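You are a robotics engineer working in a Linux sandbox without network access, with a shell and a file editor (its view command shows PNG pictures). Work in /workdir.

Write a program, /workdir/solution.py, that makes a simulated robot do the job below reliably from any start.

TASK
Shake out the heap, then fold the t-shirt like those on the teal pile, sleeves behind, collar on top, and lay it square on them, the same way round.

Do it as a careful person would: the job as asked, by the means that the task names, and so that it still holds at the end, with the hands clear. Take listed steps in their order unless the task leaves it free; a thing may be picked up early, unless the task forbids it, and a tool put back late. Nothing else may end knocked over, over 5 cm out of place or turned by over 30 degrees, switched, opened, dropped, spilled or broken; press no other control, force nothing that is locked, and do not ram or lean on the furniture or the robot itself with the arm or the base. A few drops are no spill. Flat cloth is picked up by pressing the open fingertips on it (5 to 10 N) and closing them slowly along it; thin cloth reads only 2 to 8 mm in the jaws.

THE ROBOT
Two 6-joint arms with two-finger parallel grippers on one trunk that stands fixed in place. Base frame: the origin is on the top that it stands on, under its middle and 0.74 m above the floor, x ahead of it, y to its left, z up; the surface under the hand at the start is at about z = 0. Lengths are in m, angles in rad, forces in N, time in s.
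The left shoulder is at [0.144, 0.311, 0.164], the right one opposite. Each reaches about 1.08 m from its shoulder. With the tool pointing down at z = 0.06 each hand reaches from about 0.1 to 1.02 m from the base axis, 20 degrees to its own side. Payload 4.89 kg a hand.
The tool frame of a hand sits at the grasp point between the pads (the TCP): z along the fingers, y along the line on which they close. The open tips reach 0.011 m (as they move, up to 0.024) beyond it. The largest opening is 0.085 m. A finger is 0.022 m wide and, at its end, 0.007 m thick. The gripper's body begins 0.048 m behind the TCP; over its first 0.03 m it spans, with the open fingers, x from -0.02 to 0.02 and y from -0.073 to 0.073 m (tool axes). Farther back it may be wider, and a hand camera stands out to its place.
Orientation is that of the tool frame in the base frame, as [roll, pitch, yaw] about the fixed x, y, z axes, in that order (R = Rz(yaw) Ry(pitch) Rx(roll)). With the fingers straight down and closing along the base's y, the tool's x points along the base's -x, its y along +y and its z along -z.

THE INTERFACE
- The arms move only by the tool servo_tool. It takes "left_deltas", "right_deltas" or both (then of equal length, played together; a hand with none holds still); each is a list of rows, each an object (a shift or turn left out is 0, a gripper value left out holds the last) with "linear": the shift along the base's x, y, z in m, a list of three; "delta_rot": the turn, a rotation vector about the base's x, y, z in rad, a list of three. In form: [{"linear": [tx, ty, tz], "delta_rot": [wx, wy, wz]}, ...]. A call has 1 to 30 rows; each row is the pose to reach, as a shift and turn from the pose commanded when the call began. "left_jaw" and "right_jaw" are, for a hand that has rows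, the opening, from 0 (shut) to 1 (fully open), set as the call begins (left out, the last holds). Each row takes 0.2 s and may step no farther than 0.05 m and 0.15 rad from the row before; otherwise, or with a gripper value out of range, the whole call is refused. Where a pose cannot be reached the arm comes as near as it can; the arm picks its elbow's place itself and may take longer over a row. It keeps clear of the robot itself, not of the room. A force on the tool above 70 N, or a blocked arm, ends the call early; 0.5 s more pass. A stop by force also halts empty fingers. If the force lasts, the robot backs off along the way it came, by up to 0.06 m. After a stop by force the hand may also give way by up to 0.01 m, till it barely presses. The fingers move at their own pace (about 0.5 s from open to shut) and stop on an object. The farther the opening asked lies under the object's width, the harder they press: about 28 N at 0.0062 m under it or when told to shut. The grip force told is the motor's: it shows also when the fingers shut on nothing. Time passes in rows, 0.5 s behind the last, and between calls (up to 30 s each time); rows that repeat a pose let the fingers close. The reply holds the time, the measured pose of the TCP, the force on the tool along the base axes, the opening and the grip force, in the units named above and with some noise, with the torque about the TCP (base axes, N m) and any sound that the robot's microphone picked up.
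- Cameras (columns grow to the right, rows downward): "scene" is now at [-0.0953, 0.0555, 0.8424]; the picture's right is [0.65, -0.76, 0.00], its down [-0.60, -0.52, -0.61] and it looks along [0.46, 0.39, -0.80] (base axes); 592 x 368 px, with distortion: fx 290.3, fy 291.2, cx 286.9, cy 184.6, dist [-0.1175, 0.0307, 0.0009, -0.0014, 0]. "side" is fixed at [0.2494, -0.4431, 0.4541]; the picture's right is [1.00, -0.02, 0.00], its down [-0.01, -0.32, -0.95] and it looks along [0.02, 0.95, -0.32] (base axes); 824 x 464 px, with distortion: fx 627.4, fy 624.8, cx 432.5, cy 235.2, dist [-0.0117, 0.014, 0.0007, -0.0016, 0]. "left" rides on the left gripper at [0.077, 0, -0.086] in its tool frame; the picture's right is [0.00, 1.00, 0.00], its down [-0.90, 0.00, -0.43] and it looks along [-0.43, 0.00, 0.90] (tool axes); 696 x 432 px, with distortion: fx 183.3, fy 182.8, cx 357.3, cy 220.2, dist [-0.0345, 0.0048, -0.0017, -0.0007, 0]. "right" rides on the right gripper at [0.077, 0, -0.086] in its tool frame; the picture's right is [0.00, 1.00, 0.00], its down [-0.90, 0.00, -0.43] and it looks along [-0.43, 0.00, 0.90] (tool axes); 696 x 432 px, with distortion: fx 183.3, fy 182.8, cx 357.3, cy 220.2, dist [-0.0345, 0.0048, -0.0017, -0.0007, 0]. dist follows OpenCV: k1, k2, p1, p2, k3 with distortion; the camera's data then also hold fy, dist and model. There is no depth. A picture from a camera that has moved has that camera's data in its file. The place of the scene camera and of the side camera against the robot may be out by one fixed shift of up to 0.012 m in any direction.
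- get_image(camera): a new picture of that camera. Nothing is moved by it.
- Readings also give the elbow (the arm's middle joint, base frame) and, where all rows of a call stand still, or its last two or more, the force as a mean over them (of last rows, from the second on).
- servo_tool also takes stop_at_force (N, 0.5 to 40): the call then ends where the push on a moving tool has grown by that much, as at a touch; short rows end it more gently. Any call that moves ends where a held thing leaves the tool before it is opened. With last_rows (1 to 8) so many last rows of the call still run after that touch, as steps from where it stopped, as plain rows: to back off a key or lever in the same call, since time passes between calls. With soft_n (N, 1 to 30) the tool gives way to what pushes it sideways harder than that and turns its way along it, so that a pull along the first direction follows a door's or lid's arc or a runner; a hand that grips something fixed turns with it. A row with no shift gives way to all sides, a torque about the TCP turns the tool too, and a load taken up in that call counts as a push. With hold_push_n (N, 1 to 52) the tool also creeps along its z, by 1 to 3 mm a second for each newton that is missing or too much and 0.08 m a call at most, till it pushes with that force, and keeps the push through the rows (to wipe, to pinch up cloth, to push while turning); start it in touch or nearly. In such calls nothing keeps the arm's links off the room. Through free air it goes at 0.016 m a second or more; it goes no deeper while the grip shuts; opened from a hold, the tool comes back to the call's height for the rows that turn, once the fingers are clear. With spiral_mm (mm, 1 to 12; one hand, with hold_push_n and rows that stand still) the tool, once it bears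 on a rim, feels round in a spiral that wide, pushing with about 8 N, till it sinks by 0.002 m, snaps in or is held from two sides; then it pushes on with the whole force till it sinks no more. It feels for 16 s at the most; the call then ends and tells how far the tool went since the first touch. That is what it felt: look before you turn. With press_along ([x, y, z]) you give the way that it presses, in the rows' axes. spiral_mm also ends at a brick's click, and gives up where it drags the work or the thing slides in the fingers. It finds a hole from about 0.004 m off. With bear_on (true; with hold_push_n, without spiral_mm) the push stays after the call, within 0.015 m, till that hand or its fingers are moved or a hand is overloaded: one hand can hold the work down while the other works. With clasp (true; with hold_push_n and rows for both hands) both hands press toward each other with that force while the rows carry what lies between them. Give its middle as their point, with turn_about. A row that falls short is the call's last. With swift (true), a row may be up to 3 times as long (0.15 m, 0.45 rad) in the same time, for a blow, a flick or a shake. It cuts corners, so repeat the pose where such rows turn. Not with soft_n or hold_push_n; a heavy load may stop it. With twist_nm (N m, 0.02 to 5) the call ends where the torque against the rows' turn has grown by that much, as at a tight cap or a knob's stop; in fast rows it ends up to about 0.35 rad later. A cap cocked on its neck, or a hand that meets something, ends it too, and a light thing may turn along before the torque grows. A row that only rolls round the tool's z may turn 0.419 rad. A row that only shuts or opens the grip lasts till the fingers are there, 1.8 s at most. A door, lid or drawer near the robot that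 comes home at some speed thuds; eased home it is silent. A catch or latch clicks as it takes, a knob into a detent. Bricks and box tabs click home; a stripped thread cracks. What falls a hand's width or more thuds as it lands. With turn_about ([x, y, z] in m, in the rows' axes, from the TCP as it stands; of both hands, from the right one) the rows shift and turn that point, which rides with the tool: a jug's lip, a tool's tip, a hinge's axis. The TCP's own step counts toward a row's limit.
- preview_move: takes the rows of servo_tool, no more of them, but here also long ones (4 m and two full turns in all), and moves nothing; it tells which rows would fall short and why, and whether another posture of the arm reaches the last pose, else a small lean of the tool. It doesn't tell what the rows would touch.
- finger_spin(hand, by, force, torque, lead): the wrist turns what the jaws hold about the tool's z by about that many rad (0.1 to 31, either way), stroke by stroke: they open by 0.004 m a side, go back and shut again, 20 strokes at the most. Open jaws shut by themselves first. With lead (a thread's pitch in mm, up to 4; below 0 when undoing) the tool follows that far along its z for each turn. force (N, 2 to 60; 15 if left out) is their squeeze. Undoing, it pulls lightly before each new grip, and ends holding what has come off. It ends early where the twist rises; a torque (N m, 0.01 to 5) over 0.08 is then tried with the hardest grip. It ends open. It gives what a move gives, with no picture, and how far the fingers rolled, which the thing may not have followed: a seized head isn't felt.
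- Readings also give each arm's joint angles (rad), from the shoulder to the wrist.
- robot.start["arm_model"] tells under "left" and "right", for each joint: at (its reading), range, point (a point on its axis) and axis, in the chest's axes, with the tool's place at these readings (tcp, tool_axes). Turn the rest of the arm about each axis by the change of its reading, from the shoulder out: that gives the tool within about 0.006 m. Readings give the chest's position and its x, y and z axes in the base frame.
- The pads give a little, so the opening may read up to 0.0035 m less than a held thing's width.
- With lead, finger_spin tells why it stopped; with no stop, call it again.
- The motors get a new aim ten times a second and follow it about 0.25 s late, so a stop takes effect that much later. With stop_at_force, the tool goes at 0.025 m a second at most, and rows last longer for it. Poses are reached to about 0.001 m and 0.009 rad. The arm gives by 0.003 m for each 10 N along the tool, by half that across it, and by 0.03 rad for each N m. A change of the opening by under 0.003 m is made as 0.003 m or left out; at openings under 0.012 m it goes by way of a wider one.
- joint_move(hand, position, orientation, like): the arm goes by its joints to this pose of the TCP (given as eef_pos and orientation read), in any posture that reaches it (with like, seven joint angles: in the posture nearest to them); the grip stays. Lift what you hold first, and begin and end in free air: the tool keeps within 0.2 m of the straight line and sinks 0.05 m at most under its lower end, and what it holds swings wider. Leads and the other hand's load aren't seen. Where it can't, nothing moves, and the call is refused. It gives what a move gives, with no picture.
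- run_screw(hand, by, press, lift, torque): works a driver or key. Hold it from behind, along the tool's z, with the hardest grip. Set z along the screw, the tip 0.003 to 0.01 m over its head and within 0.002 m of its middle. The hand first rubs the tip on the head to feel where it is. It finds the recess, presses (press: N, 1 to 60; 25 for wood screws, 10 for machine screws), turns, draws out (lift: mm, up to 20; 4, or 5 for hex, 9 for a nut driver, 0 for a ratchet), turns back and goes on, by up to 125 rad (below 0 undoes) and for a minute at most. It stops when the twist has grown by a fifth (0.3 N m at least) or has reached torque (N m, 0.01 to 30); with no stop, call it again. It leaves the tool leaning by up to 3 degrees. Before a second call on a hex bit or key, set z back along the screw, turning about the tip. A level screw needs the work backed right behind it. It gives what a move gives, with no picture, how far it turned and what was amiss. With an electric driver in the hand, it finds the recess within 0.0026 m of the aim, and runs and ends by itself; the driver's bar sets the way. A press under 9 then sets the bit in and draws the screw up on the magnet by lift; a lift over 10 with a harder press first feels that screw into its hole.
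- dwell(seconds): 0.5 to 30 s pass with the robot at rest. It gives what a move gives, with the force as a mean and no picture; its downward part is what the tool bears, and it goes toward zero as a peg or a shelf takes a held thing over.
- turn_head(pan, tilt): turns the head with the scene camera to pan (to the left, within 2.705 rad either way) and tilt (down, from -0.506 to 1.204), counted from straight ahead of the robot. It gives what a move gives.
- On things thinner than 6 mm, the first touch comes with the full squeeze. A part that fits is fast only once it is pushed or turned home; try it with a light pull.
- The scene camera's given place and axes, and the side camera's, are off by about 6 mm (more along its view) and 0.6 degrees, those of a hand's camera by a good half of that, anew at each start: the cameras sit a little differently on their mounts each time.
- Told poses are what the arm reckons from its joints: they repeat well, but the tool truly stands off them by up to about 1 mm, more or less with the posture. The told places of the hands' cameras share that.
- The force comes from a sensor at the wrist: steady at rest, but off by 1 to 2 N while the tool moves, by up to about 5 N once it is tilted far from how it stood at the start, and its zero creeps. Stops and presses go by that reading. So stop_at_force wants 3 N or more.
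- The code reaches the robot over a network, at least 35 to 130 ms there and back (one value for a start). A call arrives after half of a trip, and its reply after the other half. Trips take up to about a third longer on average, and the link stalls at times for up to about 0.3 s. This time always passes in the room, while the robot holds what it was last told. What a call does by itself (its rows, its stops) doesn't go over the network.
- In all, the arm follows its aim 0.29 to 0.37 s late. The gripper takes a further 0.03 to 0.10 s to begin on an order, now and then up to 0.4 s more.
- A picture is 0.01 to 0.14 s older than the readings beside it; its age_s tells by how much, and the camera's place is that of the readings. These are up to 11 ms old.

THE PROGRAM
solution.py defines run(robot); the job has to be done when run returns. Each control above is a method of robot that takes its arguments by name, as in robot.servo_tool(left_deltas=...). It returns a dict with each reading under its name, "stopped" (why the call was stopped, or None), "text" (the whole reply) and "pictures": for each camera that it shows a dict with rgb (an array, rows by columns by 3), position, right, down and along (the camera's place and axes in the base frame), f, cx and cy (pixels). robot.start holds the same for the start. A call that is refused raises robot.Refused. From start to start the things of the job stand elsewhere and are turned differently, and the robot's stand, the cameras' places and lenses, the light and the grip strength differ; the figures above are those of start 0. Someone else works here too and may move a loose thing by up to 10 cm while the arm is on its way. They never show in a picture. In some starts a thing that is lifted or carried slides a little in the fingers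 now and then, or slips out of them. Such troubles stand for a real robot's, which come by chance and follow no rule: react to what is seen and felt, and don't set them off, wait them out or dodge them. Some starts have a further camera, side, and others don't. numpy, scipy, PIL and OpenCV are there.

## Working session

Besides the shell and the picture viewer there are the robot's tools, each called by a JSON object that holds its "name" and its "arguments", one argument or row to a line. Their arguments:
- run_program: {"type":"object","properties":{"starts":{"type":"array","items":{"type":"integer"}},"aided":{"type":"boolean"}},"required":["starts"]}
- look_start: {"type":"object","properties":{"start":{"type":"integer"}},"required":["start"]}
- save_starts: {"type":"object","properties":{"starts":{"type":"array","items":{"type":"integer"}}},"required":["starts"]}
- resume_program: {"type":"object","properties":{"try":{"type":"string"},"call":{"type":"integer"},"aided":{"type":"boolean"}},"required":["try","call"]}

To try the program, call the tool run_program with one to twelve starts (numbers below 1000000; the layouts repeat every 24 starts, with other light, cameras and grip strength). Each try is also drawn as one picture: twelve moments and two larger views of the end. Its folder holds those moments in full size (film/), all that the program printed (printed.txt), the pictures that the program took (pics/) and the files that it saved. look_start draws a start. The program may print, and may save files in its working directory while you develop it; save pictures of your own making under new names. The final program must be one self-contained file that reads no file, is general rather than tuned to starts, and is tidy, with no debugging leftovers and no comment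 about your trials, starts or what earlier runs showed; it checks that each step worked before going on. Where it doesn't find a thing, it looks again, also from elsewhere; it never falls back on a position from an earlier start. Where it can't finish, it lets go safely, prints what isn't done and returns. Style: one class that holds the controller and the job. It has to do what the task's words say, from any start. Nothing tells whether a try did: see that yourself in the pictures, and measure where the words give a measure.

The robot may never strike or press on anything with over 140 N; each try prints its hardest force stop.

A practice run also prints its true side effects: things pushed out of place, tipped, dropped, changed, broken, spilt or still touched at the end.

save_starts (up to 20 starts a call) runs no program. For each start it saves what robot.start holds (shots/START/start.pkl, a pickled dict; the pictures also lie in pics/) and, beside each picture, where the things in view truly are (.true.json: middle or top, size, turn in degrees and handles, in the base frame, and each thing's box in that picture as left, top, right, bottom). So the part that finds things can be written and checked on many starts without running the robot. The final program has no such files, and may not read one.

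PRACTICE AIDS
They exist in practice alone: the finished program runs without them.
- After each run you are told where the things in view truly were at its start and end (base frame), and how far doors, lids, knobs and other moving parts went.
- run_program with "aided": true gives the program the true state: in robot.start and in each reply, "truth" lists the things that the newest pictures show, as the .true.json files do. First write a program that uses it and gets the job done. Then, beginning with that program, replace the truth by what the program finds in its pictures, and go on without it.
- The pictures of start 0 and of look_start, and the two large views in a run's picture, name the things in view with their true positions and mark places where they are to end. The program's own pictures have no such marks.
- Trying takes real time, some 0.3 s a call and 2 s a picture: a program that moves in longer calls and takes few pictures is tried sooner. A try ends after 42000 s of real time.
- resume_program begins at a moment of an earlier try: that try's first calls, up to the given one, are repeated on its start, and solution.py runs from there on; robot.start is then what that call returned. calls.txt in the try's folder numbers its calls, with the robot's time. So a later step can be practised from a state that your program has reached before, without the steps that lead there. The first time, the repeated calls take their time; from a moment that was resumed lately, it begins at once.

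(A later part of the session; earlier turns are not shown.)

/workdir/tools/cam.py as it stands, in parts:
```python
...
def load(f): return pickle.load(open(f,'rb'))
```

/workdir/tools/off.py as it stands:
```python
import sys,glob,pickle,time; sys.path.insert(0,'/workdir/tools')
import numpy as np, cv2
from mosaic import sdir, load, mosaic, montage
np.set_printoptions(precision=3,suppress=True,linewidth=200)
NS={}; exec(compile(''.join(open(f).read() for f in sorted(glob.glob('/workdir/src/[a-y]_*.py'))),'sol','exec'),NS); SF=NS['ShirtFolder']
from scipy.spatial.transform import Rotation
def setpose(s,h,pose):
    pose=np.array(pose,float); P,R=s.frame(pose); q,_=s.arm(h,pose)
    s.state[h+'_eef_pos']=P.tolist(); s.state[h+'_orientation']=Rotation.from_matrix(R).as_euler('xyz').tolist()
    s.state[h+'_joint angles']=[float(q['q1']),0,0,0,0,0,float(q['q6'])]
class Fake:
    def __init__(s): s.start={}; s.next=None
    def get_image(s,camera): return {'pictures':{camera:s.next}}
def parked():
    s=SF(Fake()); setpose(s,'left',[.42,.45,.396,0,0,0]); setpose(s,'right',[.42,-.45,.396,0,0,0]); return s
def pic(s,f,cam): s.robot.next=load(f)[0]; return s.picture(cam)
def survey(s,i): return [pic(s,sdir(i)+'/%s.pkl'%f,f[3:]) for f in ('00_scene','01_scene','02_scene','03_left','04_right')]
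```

{"name": "run_program", "arguments": {
  "starts": [1205,1209,1223,1200,1201,1202,1204,1208,1210,1211,1212,1217]
}}

```text
start 1205: the program ran to its end; ended at 265 s after 152 calls; force stops 0; side effects: none; picture: runs/045_start1205/film.png
truly, at the start (base frame, m): snowflake t-shirt middle [0.477, -0.385, 0.032], its own corners (two of the hem, then the upper outer ends) [[0.529, -0.324, 0.002], [0.484, -0.382, 0.001], [0.372, -0.351, 0.001], [0.571, -0.399, 0.001]], the middle of its top edge [0.402, -0.429, 0.005], 21% lying open; folded teal t-shirt middle [0.327, 0.027, 0.031], turned 124.0 degrees; folded teal t-shirt middle [0.319, 0.026, 0.01], turned 123.0 degrees
truly, at the end (base frame, m): snowflake t-shirt middle [0.336, 0.035, 0.055], its own corners (two of the hem, then the upper outer ends) [[0.277, -0.069, 0.046], [0.244, 0.015, 0.045], [0.326, 0.002, 0.049], [0.295, 0.048, 0.066]], the middle of its top edge [0.246, -0.04, 0.045], 27% lying open; folded teal t-shirt middle [0.327, 0.027, 0.031], turned 124.0 degrees; folded teal t-shirt middle [0.319, 0.026, 0.01], turned 123.0 degrees

start 1209: the program ran to its end; ended at 266 s after 138 calls; force stops 0; side effects: none; picture: runs/045_start1209/film.png
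truly, at the start (base frame, m): snowflake t-shirt middle [0.182, -0.235, 0.031], its own corners (two of the hem, then the upper outer ends) [[0.261, -0.229, 0.001], [0.189, -0.238, 0.001], [0.132, -0.136, 0.001], [0.238, -0.311, 0.001]], the middle of its top edge [0.098, -0.212, 0.005], 20% lying open; folded teal t-shirt middle [0.38, 0.118, 0.031], turned 91.0 degrees; folded teal t-shirt middle [0.372, 0.116, 0.01], turned 90.0 degrees
truly, at the end (base frame, m): snowflake t-shirt middle [0.393, 0.124, 0.056], its own corners (two of the hem, then the upper outer ends) [[0.307, 0.1, 0.053], [0.301, 0.186, 0.055], [0.353, 0.118, 0.055], [0.355, 0.141, 0.066]], the middle of its top edge [0.281, 0.122, 0.043], 27% lying open; folded teal t-shirt middle [0.38, 0.118, 0.031], turned 91.0 degrees; folded teal t-shirt middle [0.372, 0.116, 0.01], turned 90.0 degrees

start 1223: the program ran to its end; ended at 285 s after 146 calls; force stops 0; side effects: none; picture: runs/045_start1223/film.png
truly, at the start (base frame, m): snowflake t-shirt middle [0.26, -0.327, 0.032], its own corners (two of the hem, then the upper outer ends) [[0.337, -0.347, 0.001], [0.266, -0.332, 0.001], [0.243, -0.218, 0.001], [0.29, -0.417, 0.001]], the middle of its top edge [0.187, -0.28, 0.005], 21% lying open; folded teal t-shirt middle [0.354, 0.112, 0.031], turned 102.0 degrees; folded teal t-shirt middle [0.346, 0.103, 0.01], turned 101.0 degrees
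truly, at the end (base frame, m): snowflake t-shirt middle [0.359, 0.113, 0.056], its own corners (two of the hem, then the upper outer ends) [[0.271, 0.043, 0.051], [0.284, 0.184, 0.05], [0.348, 0.099, 0.057], [0.288, 0.131, 0.045]], the middle of its top edge [0.24, 0.082, 0.041], 29% lying open; folded teal t-shirt middle [0.354, 0.112, 0.031], turned 102.0 degrees; folded teal t-shirt middle [0.346, 0.103, 0.01], turned 101.0 degrees

start 1200: the program ran to its end; ended at 255 s after 133 calls; force stops 0; side effects: none; picture: runs/045_start1200/film.png
truly, at the start (base frame, m): snowflake t-shirt middle [0.263, 0.258, 0.032], its own corners (two of the hem, then the upper outer ends) [[0.184, 0.251, 0.001], [0.256, 0.262, 0.001], [0.316, 0.162, 0.001], [0.205, 0.333, 0.001]], the middle of its top edge [0.347, 0.239, 0.005], 21% lying open
truly, at the end (base frame, m): snowflake t-shirt middle [0.024, -0.208, 0.057], its own corners (two of the hem, then the upper outer ends) [[0.11, -0.199, 0.053], [0.094, -0.28, 0.049], [0.06, -0.206, 0.061], [0.044, -0.245, 0.057]], the middle of its top edge [0.138, -0.192, 0.043], 26% lying open; folded teal t-shirt middle [0.036, -0.206, 0.031], turned -94.0 degrees; folded teal t-shirt middle [0.043, -0.209, 0.01], turned -95.0 degrees

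start 1201: the program ran to its end; ended at 271 s after 135 calls; force stops 0; side effects: none; picture: runs/045_start1201/film.png
truly, at the start (base frame, m): snowflake t-shirt middle [0.269, 0.269, 0.032], its own corners (two of the hem, then the upper outer ends) [[0.191, 0.254, 0.001], [0.262, 0.271, 0.001], [0.33, 0.177, 0.001], [0.205, 0.338, 0.001]], the middle of its top edge [0.355, 0.256, 0.005], 21% lying open; mailer leaflet middle [0.569, 0.83, 0.113], turned -90.0 degrees
truly, at the end (base frame, m): snowflake t-shirt middle [0.066, -0.185, 0.055], its own corners (two of the hem, then the upper outer ends) [[0.15, -0.153, 0.051], [0.155, -0.203, 0.047], [0.09, -0.152, 0.062], [0.1, -0.224, 0.065]], the middle of its top edge [0.187, -0.161, 0.043], 28% lying open; folded teal t-shirt middle [0.083, -0.181, 0.031], turned -83.0 degrees; folded teal t-shirt middle [0.092, -0.175, 0.01], turned -84.0 degrees

start 1202: the program ran to its end; ended at 263 s after 143 calls; force stops 0; side effects: none; picture: runs/045_start1202/film.png
truly, at the start (base frame, m): snowflake t-shirt middle [0.294, 0.233, 0.032], its own corners (two of the hem, then the upper outer ends) [[0.22, 0.261, 0.001], [0.29, 0.239, 0.001], [0.3, 0.123, 0.001], [0.275, 0.326, 0.001]], the middle of its top edge [0.362, 0.179, 0.005], 21% lying open
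truly, at the end (base frame, m): snowflake t-shirt middle [0.097, -0.212, 0.056], its own corners (two of the hem, then the upper outer ends) [[0.194, -0.196, 0.045], [0.162, -0.287, 0.05], [0.14, -0.226, 0.053], [0.107, -0.22, 0.053]], the middle of its top edge [0.219, -0.214, 0.043], 28% lying open; folded teal t-shirt middle [0.113, -0.21, 0.031], turned -97.0 degrees; folded teal t-shirt middle [0.12, -0.216, 0.01], turned -98.0 degrees

start 1204: the program ran to its end; ended at 263 s after 144 calls; force stops 0; side effects: none; picture: runs/045_start1204/film.png
truly, at the start (base frame, m): snowflake t-shirt middle [0.305, 0.615, 0.032], its own corners (two of the hem, then the upper outer ends) [[0.234, 0.579, 0.001], [0.297, 0.615, 0.001], [0.39, 0.544, 0.001], [0.224, 0.663, 0.001]], the middle of its top edge [0.391, 0.628, 0.005], 21% lying open
truly, at the end (base frame, m): snowflake t-shirt middle [0.064, 0.206, 0.056], its own corners (two of the hem, then the upper outer ends) [[0.155, 0.241, 0.044], [0.128, 0.164, 0.044], [0.102, 0.231, 0.061], [0.097, 0.178, 0.068]], the middle of its top edge [0.185, 0.2, 0.043], 28% lying open; folded teal t-shirt middle [0.077, 0.202, 0.031], turned -96.0 degrees; folded teal t-shirt middle [0.084, 0.198, 0.01], turned -98.0 degrees

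start 1208: the program ran to its end; ended at 284 s after 152 calls; force stops 0; side effects: none; picture: runs/045_start1208/film.png
truly, at the start (base frame, m): snowflake t-shirt middle [0.211, 0.247, 0.032], its own corners (two of the hem, then the upper outer ends) [[0.139, 0.214, 0.001], [0.204, 0.248, 0.001], [0.293, 0.173, 0.001], [0.132, 0.298, 0.001]], the middle of its top edge [0.298, 0.256, 0.005], 21% lying open
truly, at the end (base frame, m): snowflake t-shirt middle [0.074, -0.198, 0.055], its own corners (two of the hem, then the upper outer ends) [[0.171, -0.18, 0.048], [0.14, -0.251, 0.045], [0.133, -0.302, 0.055], [0.103, -0.232, 0.066]], the middle of its top edge [0.19, -0.177, 0.042], 27% lying open; folded teal t-shirt middle [0.077, -0.198, 0.031], turned -94.0 degrees; folded teal t-shirt middle [0.084, -0.2, 0.01], turned -95.0 degrees

start 1210: the program ran to its end; ended at 264 s after 132 calls; force stops 0; side effects: none; picture: runs/045_start1210/film.png
truly, at the start (base frame, m): snowflake t-shirt middle [0.307, 0.222, 0.032], its own corners (two of the hem, then the upper outer ends) [[0.229, 0.207, 0.001], [0.3, 0.224, 0.001], [0.369, 0.13, 0.001], [0.242, 0.291, 0.001]], the middle of its top edge [0.393, 0.21, 0.005], 21% lying open
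truly, at the end (base frame, m): snowflake t-shirt middle [0.076, -0.199, 0.058], its own corners (two of the hem, then the upper outer ends) [[0.16, -0.193, 0.048], [0.149, -0.264, 0.053], [0.137, -0.23, 0.068], [0.098, -0.239, 0.071]], the middle of its top edge [0.201, -0.187, 0.043], 29% lying open; folded teal t-shirt middle [0.09, -0.197, 0.031], turned -98.0 degrees; folded teal t-shirt middle [0.096, -0.203, 0.01], turned -99.0 degrees

start 1211: the program ran to its end; ended at 261 s after 136 calls; force stops 0; side effects: none; picture: runs/045_start1211/film.png
truly, at the start (base frame, m): snowflake t-shirt middle [0.319, 0.317, 0.032], its own corners (two of the hem, then the upper outer ends) [[0.242, 0.296, 0.001], [0.312, 0.319, 0.001], [0.387, 0.23, 0.001], [0.25, 0.381, 0.001]], the middle of its top edge [0.406, 0.311, 0.005], 20% lying open
truly, at the end (base frame, m): snowflake t-shirt middle [0.107, -0.184, 0.057], its own corners (two of the hem, then the upper outer ends) [[0.189, -0.137, 0.046], [0.197, -0.216, 0.046], [0.169, -0.173, 0.068], [0.155, -0.216, 0.064]], the middle of its top edge [0.226, -0.176, 0.043], 27% lying open; folded teal t-shirt middle [0.125, -0.181, 0.031], turned -87.0 degrees; folded teal t-shirt middle [0.135, -0.178, 0.01], turned -88.0 degrees

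start 1212: the program ran to its end; ended at 271 s after 157 calls; force stops 0; side effects: none; picture: runs/045_start1212/film.png
truly, at the start (base frame, m): snowflake t-shirt middle [0.321, 0.225, 0.032], its own corners (two of the hem, then the upper outer ends) [[0.242, 0.224, 0.001], [0.315, 0.229, 0.001], [0.366, 0.124, 0.001], [0.27, 0.305, 0.001]], the middle of its top edge [0.404, 0.198, 0.005], 21% lying open
truly, at the end (base frame, m): snowflake t-shirt middle [0.099, -0.189, 0.055], its own corners (two of the hem, then the upper outer ends) [[0.161, -0.123, 0.046], [0.182, -0.189, 0.054], [0.114, -0.152, 0.059], [0.138, -0.231, 0.065]], the middle of its top edge [0.217, -0.161, 0.043], 28% lying open; folded teal t-shirt middle [0.116, -0.184, 0.031], turned -77.0 degrees; folded teal t-shirt middle [0.124, -0.176, 0.01], turned -78.0 degrees

start 1217: the program ran to its end; ended at 252 s after 134 calls; force stops 0; side effects: none; picture: runs/045_start1217/film.png
truly, at the start (base frame, m): snowflake t-shirt middle [0.28, 0.212, 0.032], its own corners (two of the hem, then the upper outer ends) [[0.203, 0.23, 0.001], [0.275, 0.217, 0.001], [0.3, 0.104, 0.001], [0.249, 0.301, 0.001]], the middle of its top edge [0.355, 0.166, 0.005], 21% lying open; mailer leaflet middle [0.619, 0.88, 0.113], turned -90.0 degrees
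truly, at the end (base frame, m): snowflake t-shirt middle [0.091, -0.208, 0.057], its own corners (two of the hem, then the upper outer ends) [[0.183, -0.186, 0.05], [0.162, -0.266, 0.047], [0.152, -0.21, 0.053], [0.123, -0.246, 0.077]], the middle of its top edge [0.205, -0.203, 0.043], 27% lying open; folded teal t-shirt middle [0.104, -0.204, 0.031], turned -93.0 degrees; folded teal t-shirt middle [0.112, -0.206, 0.01], turned -94.0 degrees
```

```bash
cd /workdir; tools/py tools/fin.py 045; tools/py tools/neat.py 045; grep -H FAIL runs/045*/log.txt; cat runs/045*/printed.txt
```

```text
1200 top -3 bot -4 L -2 R 6 cam h 0.39 off 0.00
1201 top 3 bot 5 L 2 R 6 cam h 0.38 off 0.00
1202 top 2 bot -0 L -0 R 14 cam h 0.39 off 0.01
1204 top 7 bot 2 L 6 R 3 cam h 0.38 off 0.00
1205 top 2 bot 1 L 2 R 6 cam h 0.38 off 0.01
1208 top 12 bot -9 L 4 R 17 cam h 0.38 off 0.00
1209 top -1 bot 2 L -2 R 15 cam h 0.37 off 0.00
1210 top 8 bot 1 L 0 R 12 cam h 0.38 off 0.00
1211 top -2 bot 7 L -1 R 8 cam h 0.38 off 0.00
1212 top 8 bot 12 L 12 R -0 cam h 0.38 off 0.00
1217 top -0 bot 2 L 2 R 9 cam h 0.38 off 0.00
1223 top 9 bot -3 L 5 R 9 cam h 0.38 off 0.01
045_start1200 size 188 219 ang  0.6 fill 88 centre   0  -4 collar  25  upper  -4 w 188 lower  -1 w 180
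045_start1201 size 192 234 ang  1.2 fill 90 centre  -1  -3 collar  10  upper  -2 w 192 lower  -1 w 183
045_start1202 size 198 228 ang  0.0 fill 88 centre   1  -7 collar  17  upper  -8 w 196 lower  -1 w 185
045_start1204 size 194 235 ang  0.0 fill 89 centre   3   2 collar   8  upper   2 w 194 lower   2 w 181
045_start1205 size 190 227 ang  2.3 fill 91 centre  -0  -4 collar  13  upper  -2 w 192 lower  -4 w 182
045_start1208 size 206 227 ang  3.1 fill 81 centre  11  -9 collar  11  upper  -7 w 206 lower   6 w 171
045_start1209 size 198 220 ang  4.2 fill 86 centre  -2 -12 collar   5  upper  -9 w 197 lower  -6 w 180
045_start1210 size 196 234 ang  0.6 fill 85 centre   4  -7 collar  30  upper  -6 w 196 lower  -4 w 189
045_start1211 size 189 232 ang -0.8 fill 90 centre  -4  -5 collar   4  upper  -6 w 189 lower  -1 w 183
045_start1212 size 202 228 ang  9.4 fill 84 centre  -2  -2 collar   2  upper   6 w 194 lower  -3 w 178
045_start1217 size 194 228 ang  1.6 fill 89 centre  -3  -5 collar  11  upper  -4 w 195 lower  -1 w 182
045_start1223 size 198 232 ang  0.0 fill 86 centre   6  -2 collar   6  upper  -2 w 198 lower  -5 w 186
[195.278 228.575   1.841  87.146   0.986  -4.739  11.718  -3.385 194.322  -1.504 181.2  ]
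[5.17  4.886 2.66  2.917 4.003 3.392 8.096 4.044 4.488 2.988 4.301]
```

View /workdir/view/a.png

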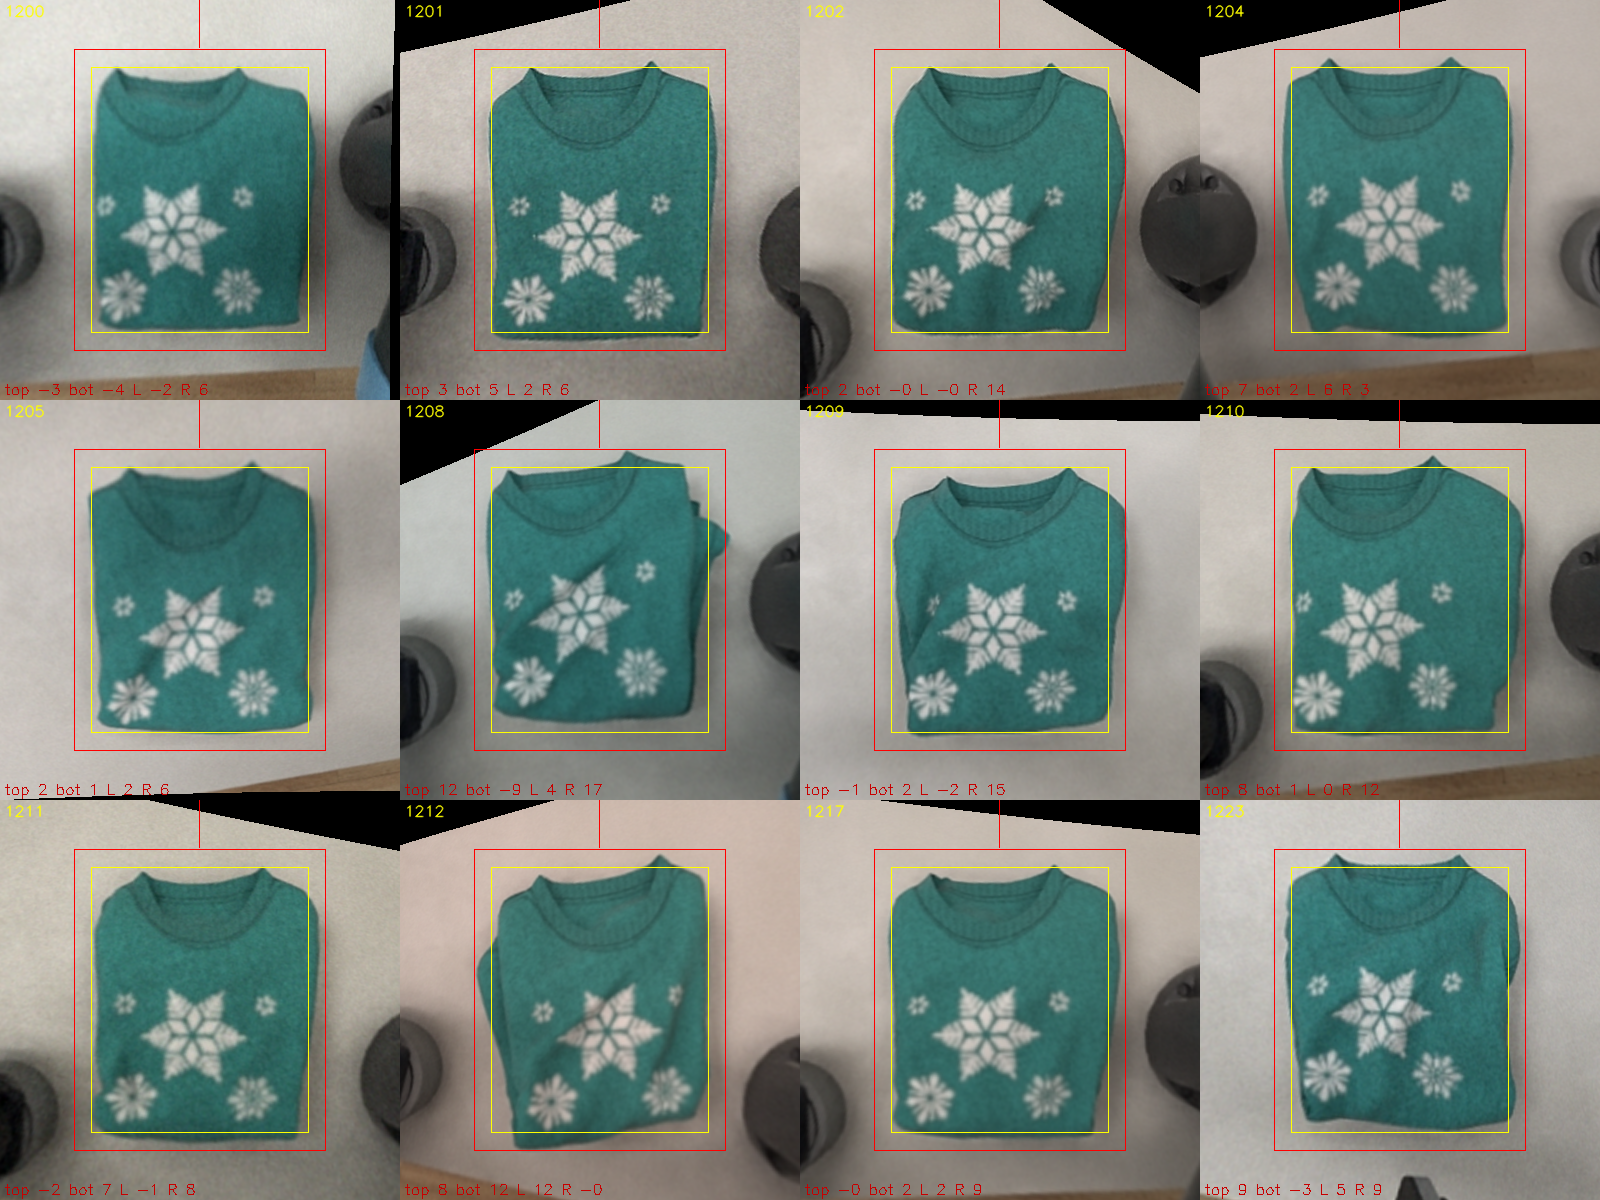

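```bash
cd /workdir && tools/py tools/al.py 045 2>&1 | grep -v Warn | head -14; cat > tools/al2.py <<'E'
import pickle,sys,cv2,numpy as np
rows=pickle.load(open('/tmp/al.pkl','rb')); cv2.imwrite('/workdir/view/a.png',np.vstack([x[2] for n in sys.argv[1].split(',') for x in rows if x[1].endswith(n)]))
E
tools/py tools/al2.py 1200,1210,1202,1208,1212,1209,1223,1204; for n in 1200 1210 1202 1208 1212 1209; do echo $n; grep -E "PLAN|BOX|SIZE|CHECK|BRUSH|PLACE|DRIFT" runs/045_start$n/log.txt | sed -n '/PLAN fold_side/,$p' | cut -c1-200; echo; done
```

```text
045_1200 reach 230 242  strip  69 106 packet 173 final  67 119 = 186 off  22
045_1201 reach 243 237  strip  83  96 packet 178 final  86 106 = 192 off   8
045_1202 reach 227 205  strip  80 109 packet 182 final  71 121 = 192 off  24
045_1204 reach 238 242  strip  82 100 packet 182 final  83 107 = 190 off  20
045_1205 reach 234 237  strip  84 103 packet 186 final  77 106 = 182 off  20
045_1208 reach 237 182  strip  78 118 packet 198 final  66 131 = 197 off  36
045_1209 reach 194 218  strip  82  98 packet 182 final  88 109 = 197 off   3
045_1210 reach 230 192  strip  75 109 packet 187 final  70 127 = 197 off  22
045_1211 reach 229 198  strip  88  90 packet 176 final  86 103 = 189 off   3
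045_1212 reach 242 238  strip  84  95 packet 178 final  85 104 = 189 off  20
045_1217 reach 235 205  strip  86  94 packet 173 final  83 110 = 194 off   9
045_1223 reach 234 242  strip  80 104 packet 181 final  85 115 = 200 off  25
[231.067 219.733  80.933 101.733 181.333  78.917 113.083 192.     17.483] [12.246 21.28   4.886  7.686  6.767  7.828  8.865  4.932  9.544]
[[ 1.    0.18  0.08  0.06 -0.04 -0.16 -0.01 -0.26  0.42]
1200
PLAN fold_side cost 0.3 apart 0.131
PLAN   left slack 0.036 [ 0.525  0.209 -0.002 -1.405  0.059  0.01 ] [ 0.321  0.175  0.015 -1.405 -0.391 -0.23 ] spin 0 leans 0.06 0.45
PLAN   right slack 0.036 [ 0.506 -0.108 -0.002  1.736  0.059  0.01 ] [ 0.412 -0.123  0.015  1.736 -0.533 -0.089] spin 0 leans 0.06 0.54
DRIFT 1 [0.014 0.022] (array([0.336, 0.062]), np.float64(-1.4051676461490903))
SIZE fold_side [0.444 0.324]
PLAN fold_side cost 0.1 apart 0.142
PLAN   left slack 0.021 [ 0.114  0.119 -0.002 -1.405 -0.059 -0.01 ] [ 0.296  0.15   0.015 -1.405  0.533  0.089] spin 0 leans 0.06 0.54
PLAN   right slack 0.028 [ 0.261 -0.156 -0.002  1.736 -0.059 -0.01 ] [ 0.329 -0.145  0.015  1.736  0.533  0.089] spin 0 leans 0.06 0.54
DRIFT -1 [0.015 0.023] (array([0.336, 0.062]), np.float64(-1.4051676461490903))
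BOX halve [0.321 0.051] -1.353 [0.441 0.169]
SIZE halve [0.441 0.176]
PLAN halve cost 3.0 apart 0.015
PLAN   left slack 0.013 [ 0.422 -0.13   0.002 -2.924  0.379  0.022] [ 0.349  0.201  0.03  -2.924  0.046  0.288] spin 0 leans 0.38 0.29
PLAN   right slack 0.029 [ 0.306 -0.156 -0.001  0.218 -0.109 -0.086] [ 0.233  0.175  0.03   0.218 -0.095 -0.25 ] spin 0 leans 0.14 0.27
BOX stack [0.301 0.143] -1.350 [0.219 0.173]
SIZE stack [0.219 0.178]
PLAN stack cost 4.9 apart 0.006
PLAN   left slack 0.021 [ 0.38   0.07   0.003 -2.921  0.277 -0.092] [-0.018 -0.142  0.076 -1.693  0.349 -0.018] spin 70 leans 0.29 0.35
PLAN   right slack 0.019 [ 0.26   0.043  0.003  0.22  -0.211 -0.201] [-0.033 -0.264  0.076  1.448 -0.531 -0.018] spin 70 leans 0.29 0.53
CHECK 241.3 over 0.010 along [0.011 0.011 0.015 0.007 0.013] left [0.02  0.013 0.015 0.016 0.02 ] scores [0.871 0.895 0.952 0.871 0.97 ] aside 0.008
BRUSH (-0.07, 0) (-0.008, 0)
CHECK 252.3 over 0.010 along [0.009 0.008 0.013 0.005 0.011] left [0.019 0.012 0.016 0.016 0.02 ] scores [0.857 0.916 0.957 0.888 0.972] aside 0.008
CHECK 254.3 over 0.010 along [0.009 0.007 0.013 0.005 0.011] left [0.02  0.012 0.016 0.016 0.021] scores [0.858 0.913 0.955 0.888 0.971] aside 0.008

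1210
PLAN fold_side cost 0.1 apart 0.120
PLAN   left slack 0.049 [ 0.546  0.2   -0.002 -1.165  0.055  0.024] [ 0.36   0.12   0.015 -1.165 -0.496 -0.213] spin 0 leans 0.06 0.54
PLAN   right slack 0.049 [ 0.602 -0.105 -0.002 -1.165  0.055  0.024] [ 0.515 -0.143  0.015 -1.165 -0.496 -0.213] spin 0 leans 0.06 0.54
DRIFT 1 [0.008 0.019] (array([0.394, 0.026]), np.float64(-1.1654535306596667))
SIZE fold_side [0.446 0.277]
PLAN fold_side cost 0.1 apart 0.140
PLAN   left slack 0.049 [ 0.194  0.068 -0.002 -1.165 -0.055 -0.024] [ 0.303  0.115  0.015 -1.165  0.496  0.213] spin 0 leans 0.06 0.54
PLAN   right slack 0.046 [ 0.367 -0.211 -0.002 -1.165 -0.055 -0.024] [ 0.433 -0.183  0.015 -1.165  0.496  0.213] spin 0 leans 0.06 0.54
DRIFT -1 [0.025 0.021] (array([0.394, 0.026]), np.float64(-1.1654535306596667))
BOX halve [0.384 0.005] -1.118 [0.449 0.176]
SIZE halve [0.449 0.186]
PLAN halve cost 0.9 apart 0.016
PLAN   left slack 0.030 [ 0.528 -0.148 -0.001 -2.689  0.139  0.001] [ 0.376  0.166  0.03  -2.689 -0.051  0.537] spin 0 leans 0.14 0.54
PLAN   right slack 0.040 [ 0.415 -0.203  0.001  0.452 -0.199 -0.163] [ 0.263  0.111  0.03   0.452 -0.334  0.254] spin 0 leans 0.26 0.42
BOX stack [0.345 0.086] -1.131 [0.219 0.185]
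SIZE stack [0.219 0.189]
PLAN stack cost 3.4 apart 0.013
PLAN   left slack 0.045 [ 0.441  0.034  0.002 -2.701  0.177 -0.082] [ 0.04  -0.125  0.078 -1.731  0.445  0.273] spin 56 leans 0.20 0.52
PLAN   right slack 0.002 [ 0.324 -0.021  0.003  0.44  -0.162 -0.242] [ 0.019 -0.254  0.078  1.41  -0.149  0.273] spin 56 leans 0.29 0.31
CHECK 250.8 over 0.017 along [0.015 0.014 0.02  0.01  0.017] left [0.021 0.016 0.02  0.017 0.023] scores [0.849 0.927 0.929 0.842 0.973] aside 0.006
BRUSH (-0.07, 0) (-0.008, 0)
CHECK 261.1 over 0.016 along [0.012 0.008 0.017 0.008 0.014] left [0.021 0.015 0.021 0.017 0.023] scores [0.846 0.955 0.945 0.852 0.972] aside 0.007
CHECK 263.2 over 0.016 along [0.012 0.008 0.017 0.008 0.014] left [0.022 0.015 0.021 0.017 0.023] scores [0.843 0.957 0.945 0.853 0.972] aside 0.008

1202
PLAN fold_side cost 0.1 apart 0.105
PLAN   left slack 0.049 [ 0.516  0.246 -0.002 -0.981  0.05   0.033] [ 0.352  0.136  0.015 -0.981 -0.449 -0.3  ] spin 0 leans 0.06 0.54
PLAN   right slack 0.041 [ 0.621 -0.031 -0.002 -0.981  0.05   0.033] [ 0.542 -0.083  0.015 -0.981 -0.449 -0.3  ] spin 0 leans 0.06 0.54
DRIFT 1 [0.017 0.024] (array([0.397, 0.054]), np.float64(-0.9806967532332227))
SIZE fold_side [0.442 0.29 ]
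PLAN fold_side cost 0.0 apart 0.138
PLAN   left slack 0.049 [ 0.188  0.055 -0.002 -0.981 -0.05  -0.033] [ 0.306  0.134  0.015 -0.981  0.449  0.3  ] spin 0 leans 0.06 0.54
PLAN   right slack 0.049 [ 0.416 -0.181 -0.002 -0.981 -0.05  -0.033] [ 0.485 -0.135  0.015 -0.981  0.449  0.3  ] spin 0 leans 0.06 0.54
DRIFT -1 [0.027 0.023] (array([0.397, 0.054]), np.float64(-0.9806967532332227))
BOX halve [0.392 0.038] -0.927 [0.445 0.175]
SIZE halve [0.445 0.189]
PLAN halve cost 1.0 apart 0.011
PLAN   left slack 0.026 [ 0.563 -0.085 -0.001 -2.498  0.136  0.027] [ 0.355  0.192  0.03  -2.498 -0.064  0.352] spin 0 leans 0.14 0.36
PLAN   right slack 0.061 [ 0.463 -0.16   0.001  0.643 -0.164 -0.198] [ 0.255  0.118  0.03   0.643 -0.405  0.211] spin 0 leans 0.26 0.46
BOX stack [0.341 0.108] -0.967 [0.216 0.181]
SIZE stack [0.216 0.185]
PLAN stack cost 3.5 apart 0.014
PLAN   left slack 0.060 [ 0.443  0.075  0.002 -2.538  0.188 -0.052] [ 0.064 -0.14   0.079 -1.746  0.445  0.271] spin 45 leans 0.20 0.52
PLAN   right slack 0.011 [ 0.336  0.001  0.003  0.604 -0.121 -0.265] [ 0.041 -0.268  0.079  1.396 -0.333  0.455] spin 45 leans 0.29 0.56
CHECK 241.8 over 0.009 along [0.01  0.012 0.017 0.007 0.011] left [0.019 0.012 0.014 0.018 0.02 ] scores [0.801 0.938 0.94  0.858 0.961] aside 0.012
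BRUSH (-0.07, 0) (-0.008, 0)
CHECK 251.5 over 0.009 along [0.006 0.006 0.012 0.003 0.008] left [0.019 0.01  0.016 0.018 0.02 ] scores [0.822 0.892 0.928 0.925 0.961] aside 0.012
BRUSH (0.055, np.float64(0.006171467093409065)) (0, np.float64(-0.01734293418681813))
CHECK 260.6 over 0.018 along [0.01  0.012 0.014 0.009 0.011] left [0.012 0.007 0.013 0.011 0.013] scores [0.888 0.899 0.905 0.96  0.909] aside -0.000
CHECK 262.3 over 0.018 along [0.01  0.012 0.014 0.009 0.011] left [0.012 0.007 0.013 0.011 0.013] scores [0.886 0.898 0.905 0.96  0.913] aside -0.000

1208
PLAN fold_side cost 0.3 apart 0.130
PLAN   left slack 0.030 [ 0.538  0.27  -0.002 -1.288  0.058  0.017] [ 0.325  0.208  0.015 -1.288 -0.377 -0.292] spin 0 leans 0.06 0.48
PLAN   right slack 0.039 [ 0.548 -0.049 -0.002  1.854  0.058  0.017] [ 0.458 -0.075  0.015  1.854 -0.519 -0.151] spin 0 leans 0.06 0.54
DRIFT 1 [0.012 0.02 ] (array([0.36 , 0.102]), np.float64(-1.2877942980175976))
SIZE fold_side [0.44 0.27]
PLAN fold_side cost 0.2 apart 0.150
PLAN   left slack 0.019 [ 0.189  0.186 -0.001 -1.288 -0.023 -0.137] [ 0.266  0.208  0.015 -1.288  0.519  0.151] spin 0 leans 0.14 0.54
PLAN   right slack 0.049 [ 0.309 -0.123 -0.002  1.854 -0.058 -0.017] [ 0.377 -0.103  0.015  1.854  0.519  0.151] spin 0 leans 0.06 0.54
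DRIFT -1 [0.022 0.018] (array([0.36 , 0.102]), np.float64(-1.2877942980175976))
BOX halve [0.351 0.089] -1.212 [0.442 0.169]
SIZE halve [0.442 0.198]
PLAN halve cost 2.7 apart 0.015
PLAN   left slack 0.017 [ 0.477 -0.077  0.001 -2.783  0.255  0.031] [ 0.357  0.241  0.03  -2.783 -0.013  0.271] spin 0 leans 0.26 0.27
PLAN   right slack 0.034 [ 0.365 -0.119  0.001  0.358 -0.213 -0.144] [ 0.246  0.2    0.03   0.358 -0.154 -0.268] spin 0 leans 0.26 0.31
BOX stack [0.325 0.175] -1.274 [0.218 0.183]
SIZE stack [0.218 0.2  ]
PLAN stack cost 3.9 apart 0.010
PLAN   left slack 0.030 [ 0.413  0.111  0.002 -2.844  0.163 -0.107] [ 0.023 -0.129  0.077 -1.675  0.446  0.281] spin 67 leans 0.20 0.53
PLAN   right slack 0.001 [ 0.288  0.073  0.003  0.297 -0.195 -0.217] [ 0.009 -0.258  0.077  1.467 -0.148  0.281] spin 67 leans 0.29 0.32
CHECK 256.4 over 0.015 along [0.026 0.017 0.029 0.007 0.028] left [0.024 0.013 0.019 0.023 0.032] scores [0.519 0.704 0.901 0.64  0.821] aside 0.000
BRUSH (-0.07, 0) (-0.008, 0)
CHECK 265.8 over 0.015 along [0.025 0.014 0.028 0.007 0.026] left [0.024 0.014 0.02  0.024 0.032] scores [0.501 0.852 0.934 0.672 0.827] aside 0.025
BRUSH (0.055, np.float64(0.01267214159325883)) (0, np.float64(-0.024))
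CHECK 274.0 over 0.017 along [0.02  0.017 0.028 0.01  0.028] left [0.021 0.011 0.017 0.02  0.026] scores [0.615 0.899 0.959 0.851 0.908] aside 0.016
BRUSH (0.055, np.float64(0.00810083497587416)) (0, np.float64(-0.021201669951748322))
CHECK 282.2 over 0.021 along [0.023 0.02  0.028 0.014 0.029] left [0.015 0.007 0.015 0.012 0.019] scores [0.752 0.906 0.969 0.872 0.922] aside 0.007
CHECK 283.8 over 0.021 along [0.023 0.02  0.029 0.014 0.029] left [0.015 0.007 0.015 0.012 0.019] scores [0.753 0.907 0.97  0.875 0.919] aside 0.007

1212
PLAN fold_side cost 0.1 apart 0.079
PLAN   left slack 0.017 [ 0.353  0.306 -0.002  1.184 -0.056  0.023] [ 0.428  0.276  0.015  1.184  0.5   -0.204] spin 0 leans 0.06 0.54
PLAN   right slack 0.025 [ 0.156  0.055 -0.002  1.184 -0.056  0.023] [ 0.365 -0.03   0.015  1.184  0.5   -0.204] spin 0 leans 0.06 0.54
DRIFT 1 [0.013 0.022] (array([0.4 , 0.07]), np.float64(1.1840436187084298))
SIZE fold_side [0.44 0.33]
PLAN fold_side cost 0.1 apart 0.109
PLAN   left slack 0.034 [ 0.577  0.216 -0.002  1.184  0.056 -0.023] [ 0.515  0.242  0.015  1.184 -0.5    0.204] spin 0 leans 0.06 0.54
PLAN   right slack 0.049 [ 0.563 -0.091 -0.002  1.184  0.056 -0.023] [ 0.361 -0.008  0.015  1.184 -0.5    0.204] spin 0 leans 0.06 0.54
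DRIFT -1 [0.02  0.019] (array([0.4 , 0.07]), np.float64(1.1840436187084298))
BOX halve [0.407 0.08 ] 1.205 [0.443 0.169]
SIZE halve [0.443 0.18 ]
PLAN halve cost 1.3 apart 0.012
PLAN   left slack 0.025 [ 0.423  0.288  0.001 -0.366 -0.212  0.146] [ 0.3   -0.032  0.03  -0.366 -0.299 -0.269] spin 0 leans 0.26 0.40
PLAN   right slack 0.033 [ 0.534  0.245  0.001  2.776  0.255 -0.033] [ 0.411 -0.074  0.03   2.776 -0.016 -0.552] spin 0 leans 0.26 0.55
BOX stack [ 0.38  -0.002] 1.231 [0.215 0.177]
SIZE stack [0.215 0.18 ]
PLAN stack cost 21.1 apart 0.016
PLAN   left slack 0.021 [ 0.348  0.099  0.002 -0.339 -0.068  0.183] [ 0.044 -0.136  0.077 -1.34   0.627  0.515] spin -57 leans 0.20 0.81
PLAN   right slack 0.001 [0.468 0.056 0.003 2.802 0.286 0.058] [ 0.073 -0.26   0.077  1.802 -0.151  0.331] spin -57 leans 0.29 0.36
CHECK 234.3 over 0.022 along [ 0.004 -0.004  0.015 -0.005  0.013] left [ 0.006 -0.007 -0.003  0.007  0.012] scores [0.637 0.853 0.9   0.832 0.924] aside 0.024
BRUSH (-0.07, 0) (-0.008, 0)
CHECK 243.2 over 0.023 along [-0.    -0.006  0.01  -0.009  0.009] left [ 0.006 -0.006 -0.004  0.007  0.011] scores [0.678 0.856 0.938 0.865 0.925] aside 0.024
BRUSH (0.055, np.float64(0.01177915336134112)) (0, np.float64(-0.024))
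CHECK 251.7 over 0.021 along [ 0.004 -0.002  0.011 -0.004  0.012] left [ 0.    -0.009 -0.004  0.     0.005] scores [0.753 0.876 0.926 0.874 0.926] aside 0.018
BRUSH (0.055, np.float64(0.009016269980978295)) (0, np.float64(-0.023032539961956592))
CHECK 260.3 over 0.018 along [0.007 0.002 0.01  0.    0.012] left [-0.007 -0.012 -0.007 -0.01  -0.003] scores [0.814 0.888 0.911 0.91  0.94 ] aside 0.009
BRUSH (0.055, np.float64(0.0043306705004575174)) (0, np.float64(-0.013661341000915036))
CHECK 270.8 over 0.017 along [0.008 0.004 0.01  0.002 0.012] left [-0.01  -0.013 -0.008 -0.013 -0.006] scores [0.81  0.896 0.909 0.912 0.916] aside 0.006

1209
PLAN fold_side cost 0.3 apart 0.015
PLAN   left slack 0.049 [ 0.464 -0.068 -0.002 -1.217  0.056  0.021] [ 0.337 -0.115  0.015 -1.217 -0.506 -0.187] spin 0 leans 0.06 0.54
PLAN   right slack 0.021 [ 0.528 -0.36  -0.002 -1.217  0.056  0.021] [ 0.449 -0.389  0.015 -1.217 -0.306 -0.187] spin 0 leans 0.06 0.36
DRIFT 1 [0.006 0.008] (array([ 0.334, -0.221]), np.float64(-1.2165112229523767))
SIZE fold_side [0.445 0.315]
PLAN fold_side cost 2.2 apart 0.007
PLAN   left slack 0.031 [ 0.108 -0.193 -0.001 -1.217 -0.1    0.096] [ 0.287 -0.126  0.015 -1.217  0.506  0.187] spin 0 leans 0.14 0.54
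PLAN   right slack 0.021 [ 0.295 -0.453  0.005 -1.217  0.161 -0.607] [ 0.34  -0.436  0.015 -1.217  0.506  0.187] spin 0 leans 0.63 0.54
DRIFT -1 [0.008 0.016] (array([ 0.334, -0.221]), np.float64(-1.2165112229523767))
BOX halve [ 0.331 -0.237] -1.261 [0.442 0.169]
SIZE halve [0.442 0.18 ]
PLAN halve cost 5.7 apart 0.014
PLAN   left slack 0.025 [ 0.448 -0.408  0.003 -2.332  0.388  0.321] [ 0.345 -0.084  0.03  -2.332  0.033  0.576] spin 0 leans 0.50 0.58
PLAN   right slack 0.012 [ 0.335 -0.444 -0.002  0.309  0.018 -0.057] [ 0.232 -0.12   0.03   0.309 -0.334  0.419] spin 0 leans 0.06 0.54
BOX stack [ 0.306 -0.148] -1.154 [0.212 0.181]
SIZE stack [0.212 0.183]
PLAN stack cost 5.3 apart 0.014
PLAN   left slack 0.021 [ 0.281 -0.251 -0.     0.417 -0.086 -0.115] [ 0.435  0.185  0.077 -1.511 -0.291  0.132] spin -110 leans 0.14 0.32
PLAN   right slack 0.049 [ 0.4   -0.199  0.008  0.417  0.632  0.116] [ 0.443  0.055  0.077 -1.511  0.147 -0.306] spin -110 leans 0.64 0.34
CHECK 254.2 over 0.020 along [0.012 0.014 0.016 0.011 0.01 ] left [0.003 0.003 0.006 0.004 0.003] scores [0.776 0.943 0.944 0.833 0.962] aside -0.007
BRUSH (-0.07, 0) (-0.008, 0)
CHECK 263.8 over 0.020 along [0.01  0.01  0.012 0.008 0.008] left [0.003 0.003 0.006 0.001 0.003] scores [0.908 0.962 0.929 0.858 0.97 ] aside -0.007
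CHECK 265.6 over 0.020 along [0.01  0.01  0.012 0.008 0.008] left [0.002 0.002 0.005 0.001 0.002] scores [0.908 0.965 0.928 0.856 0.97 ] aside -0.008
```

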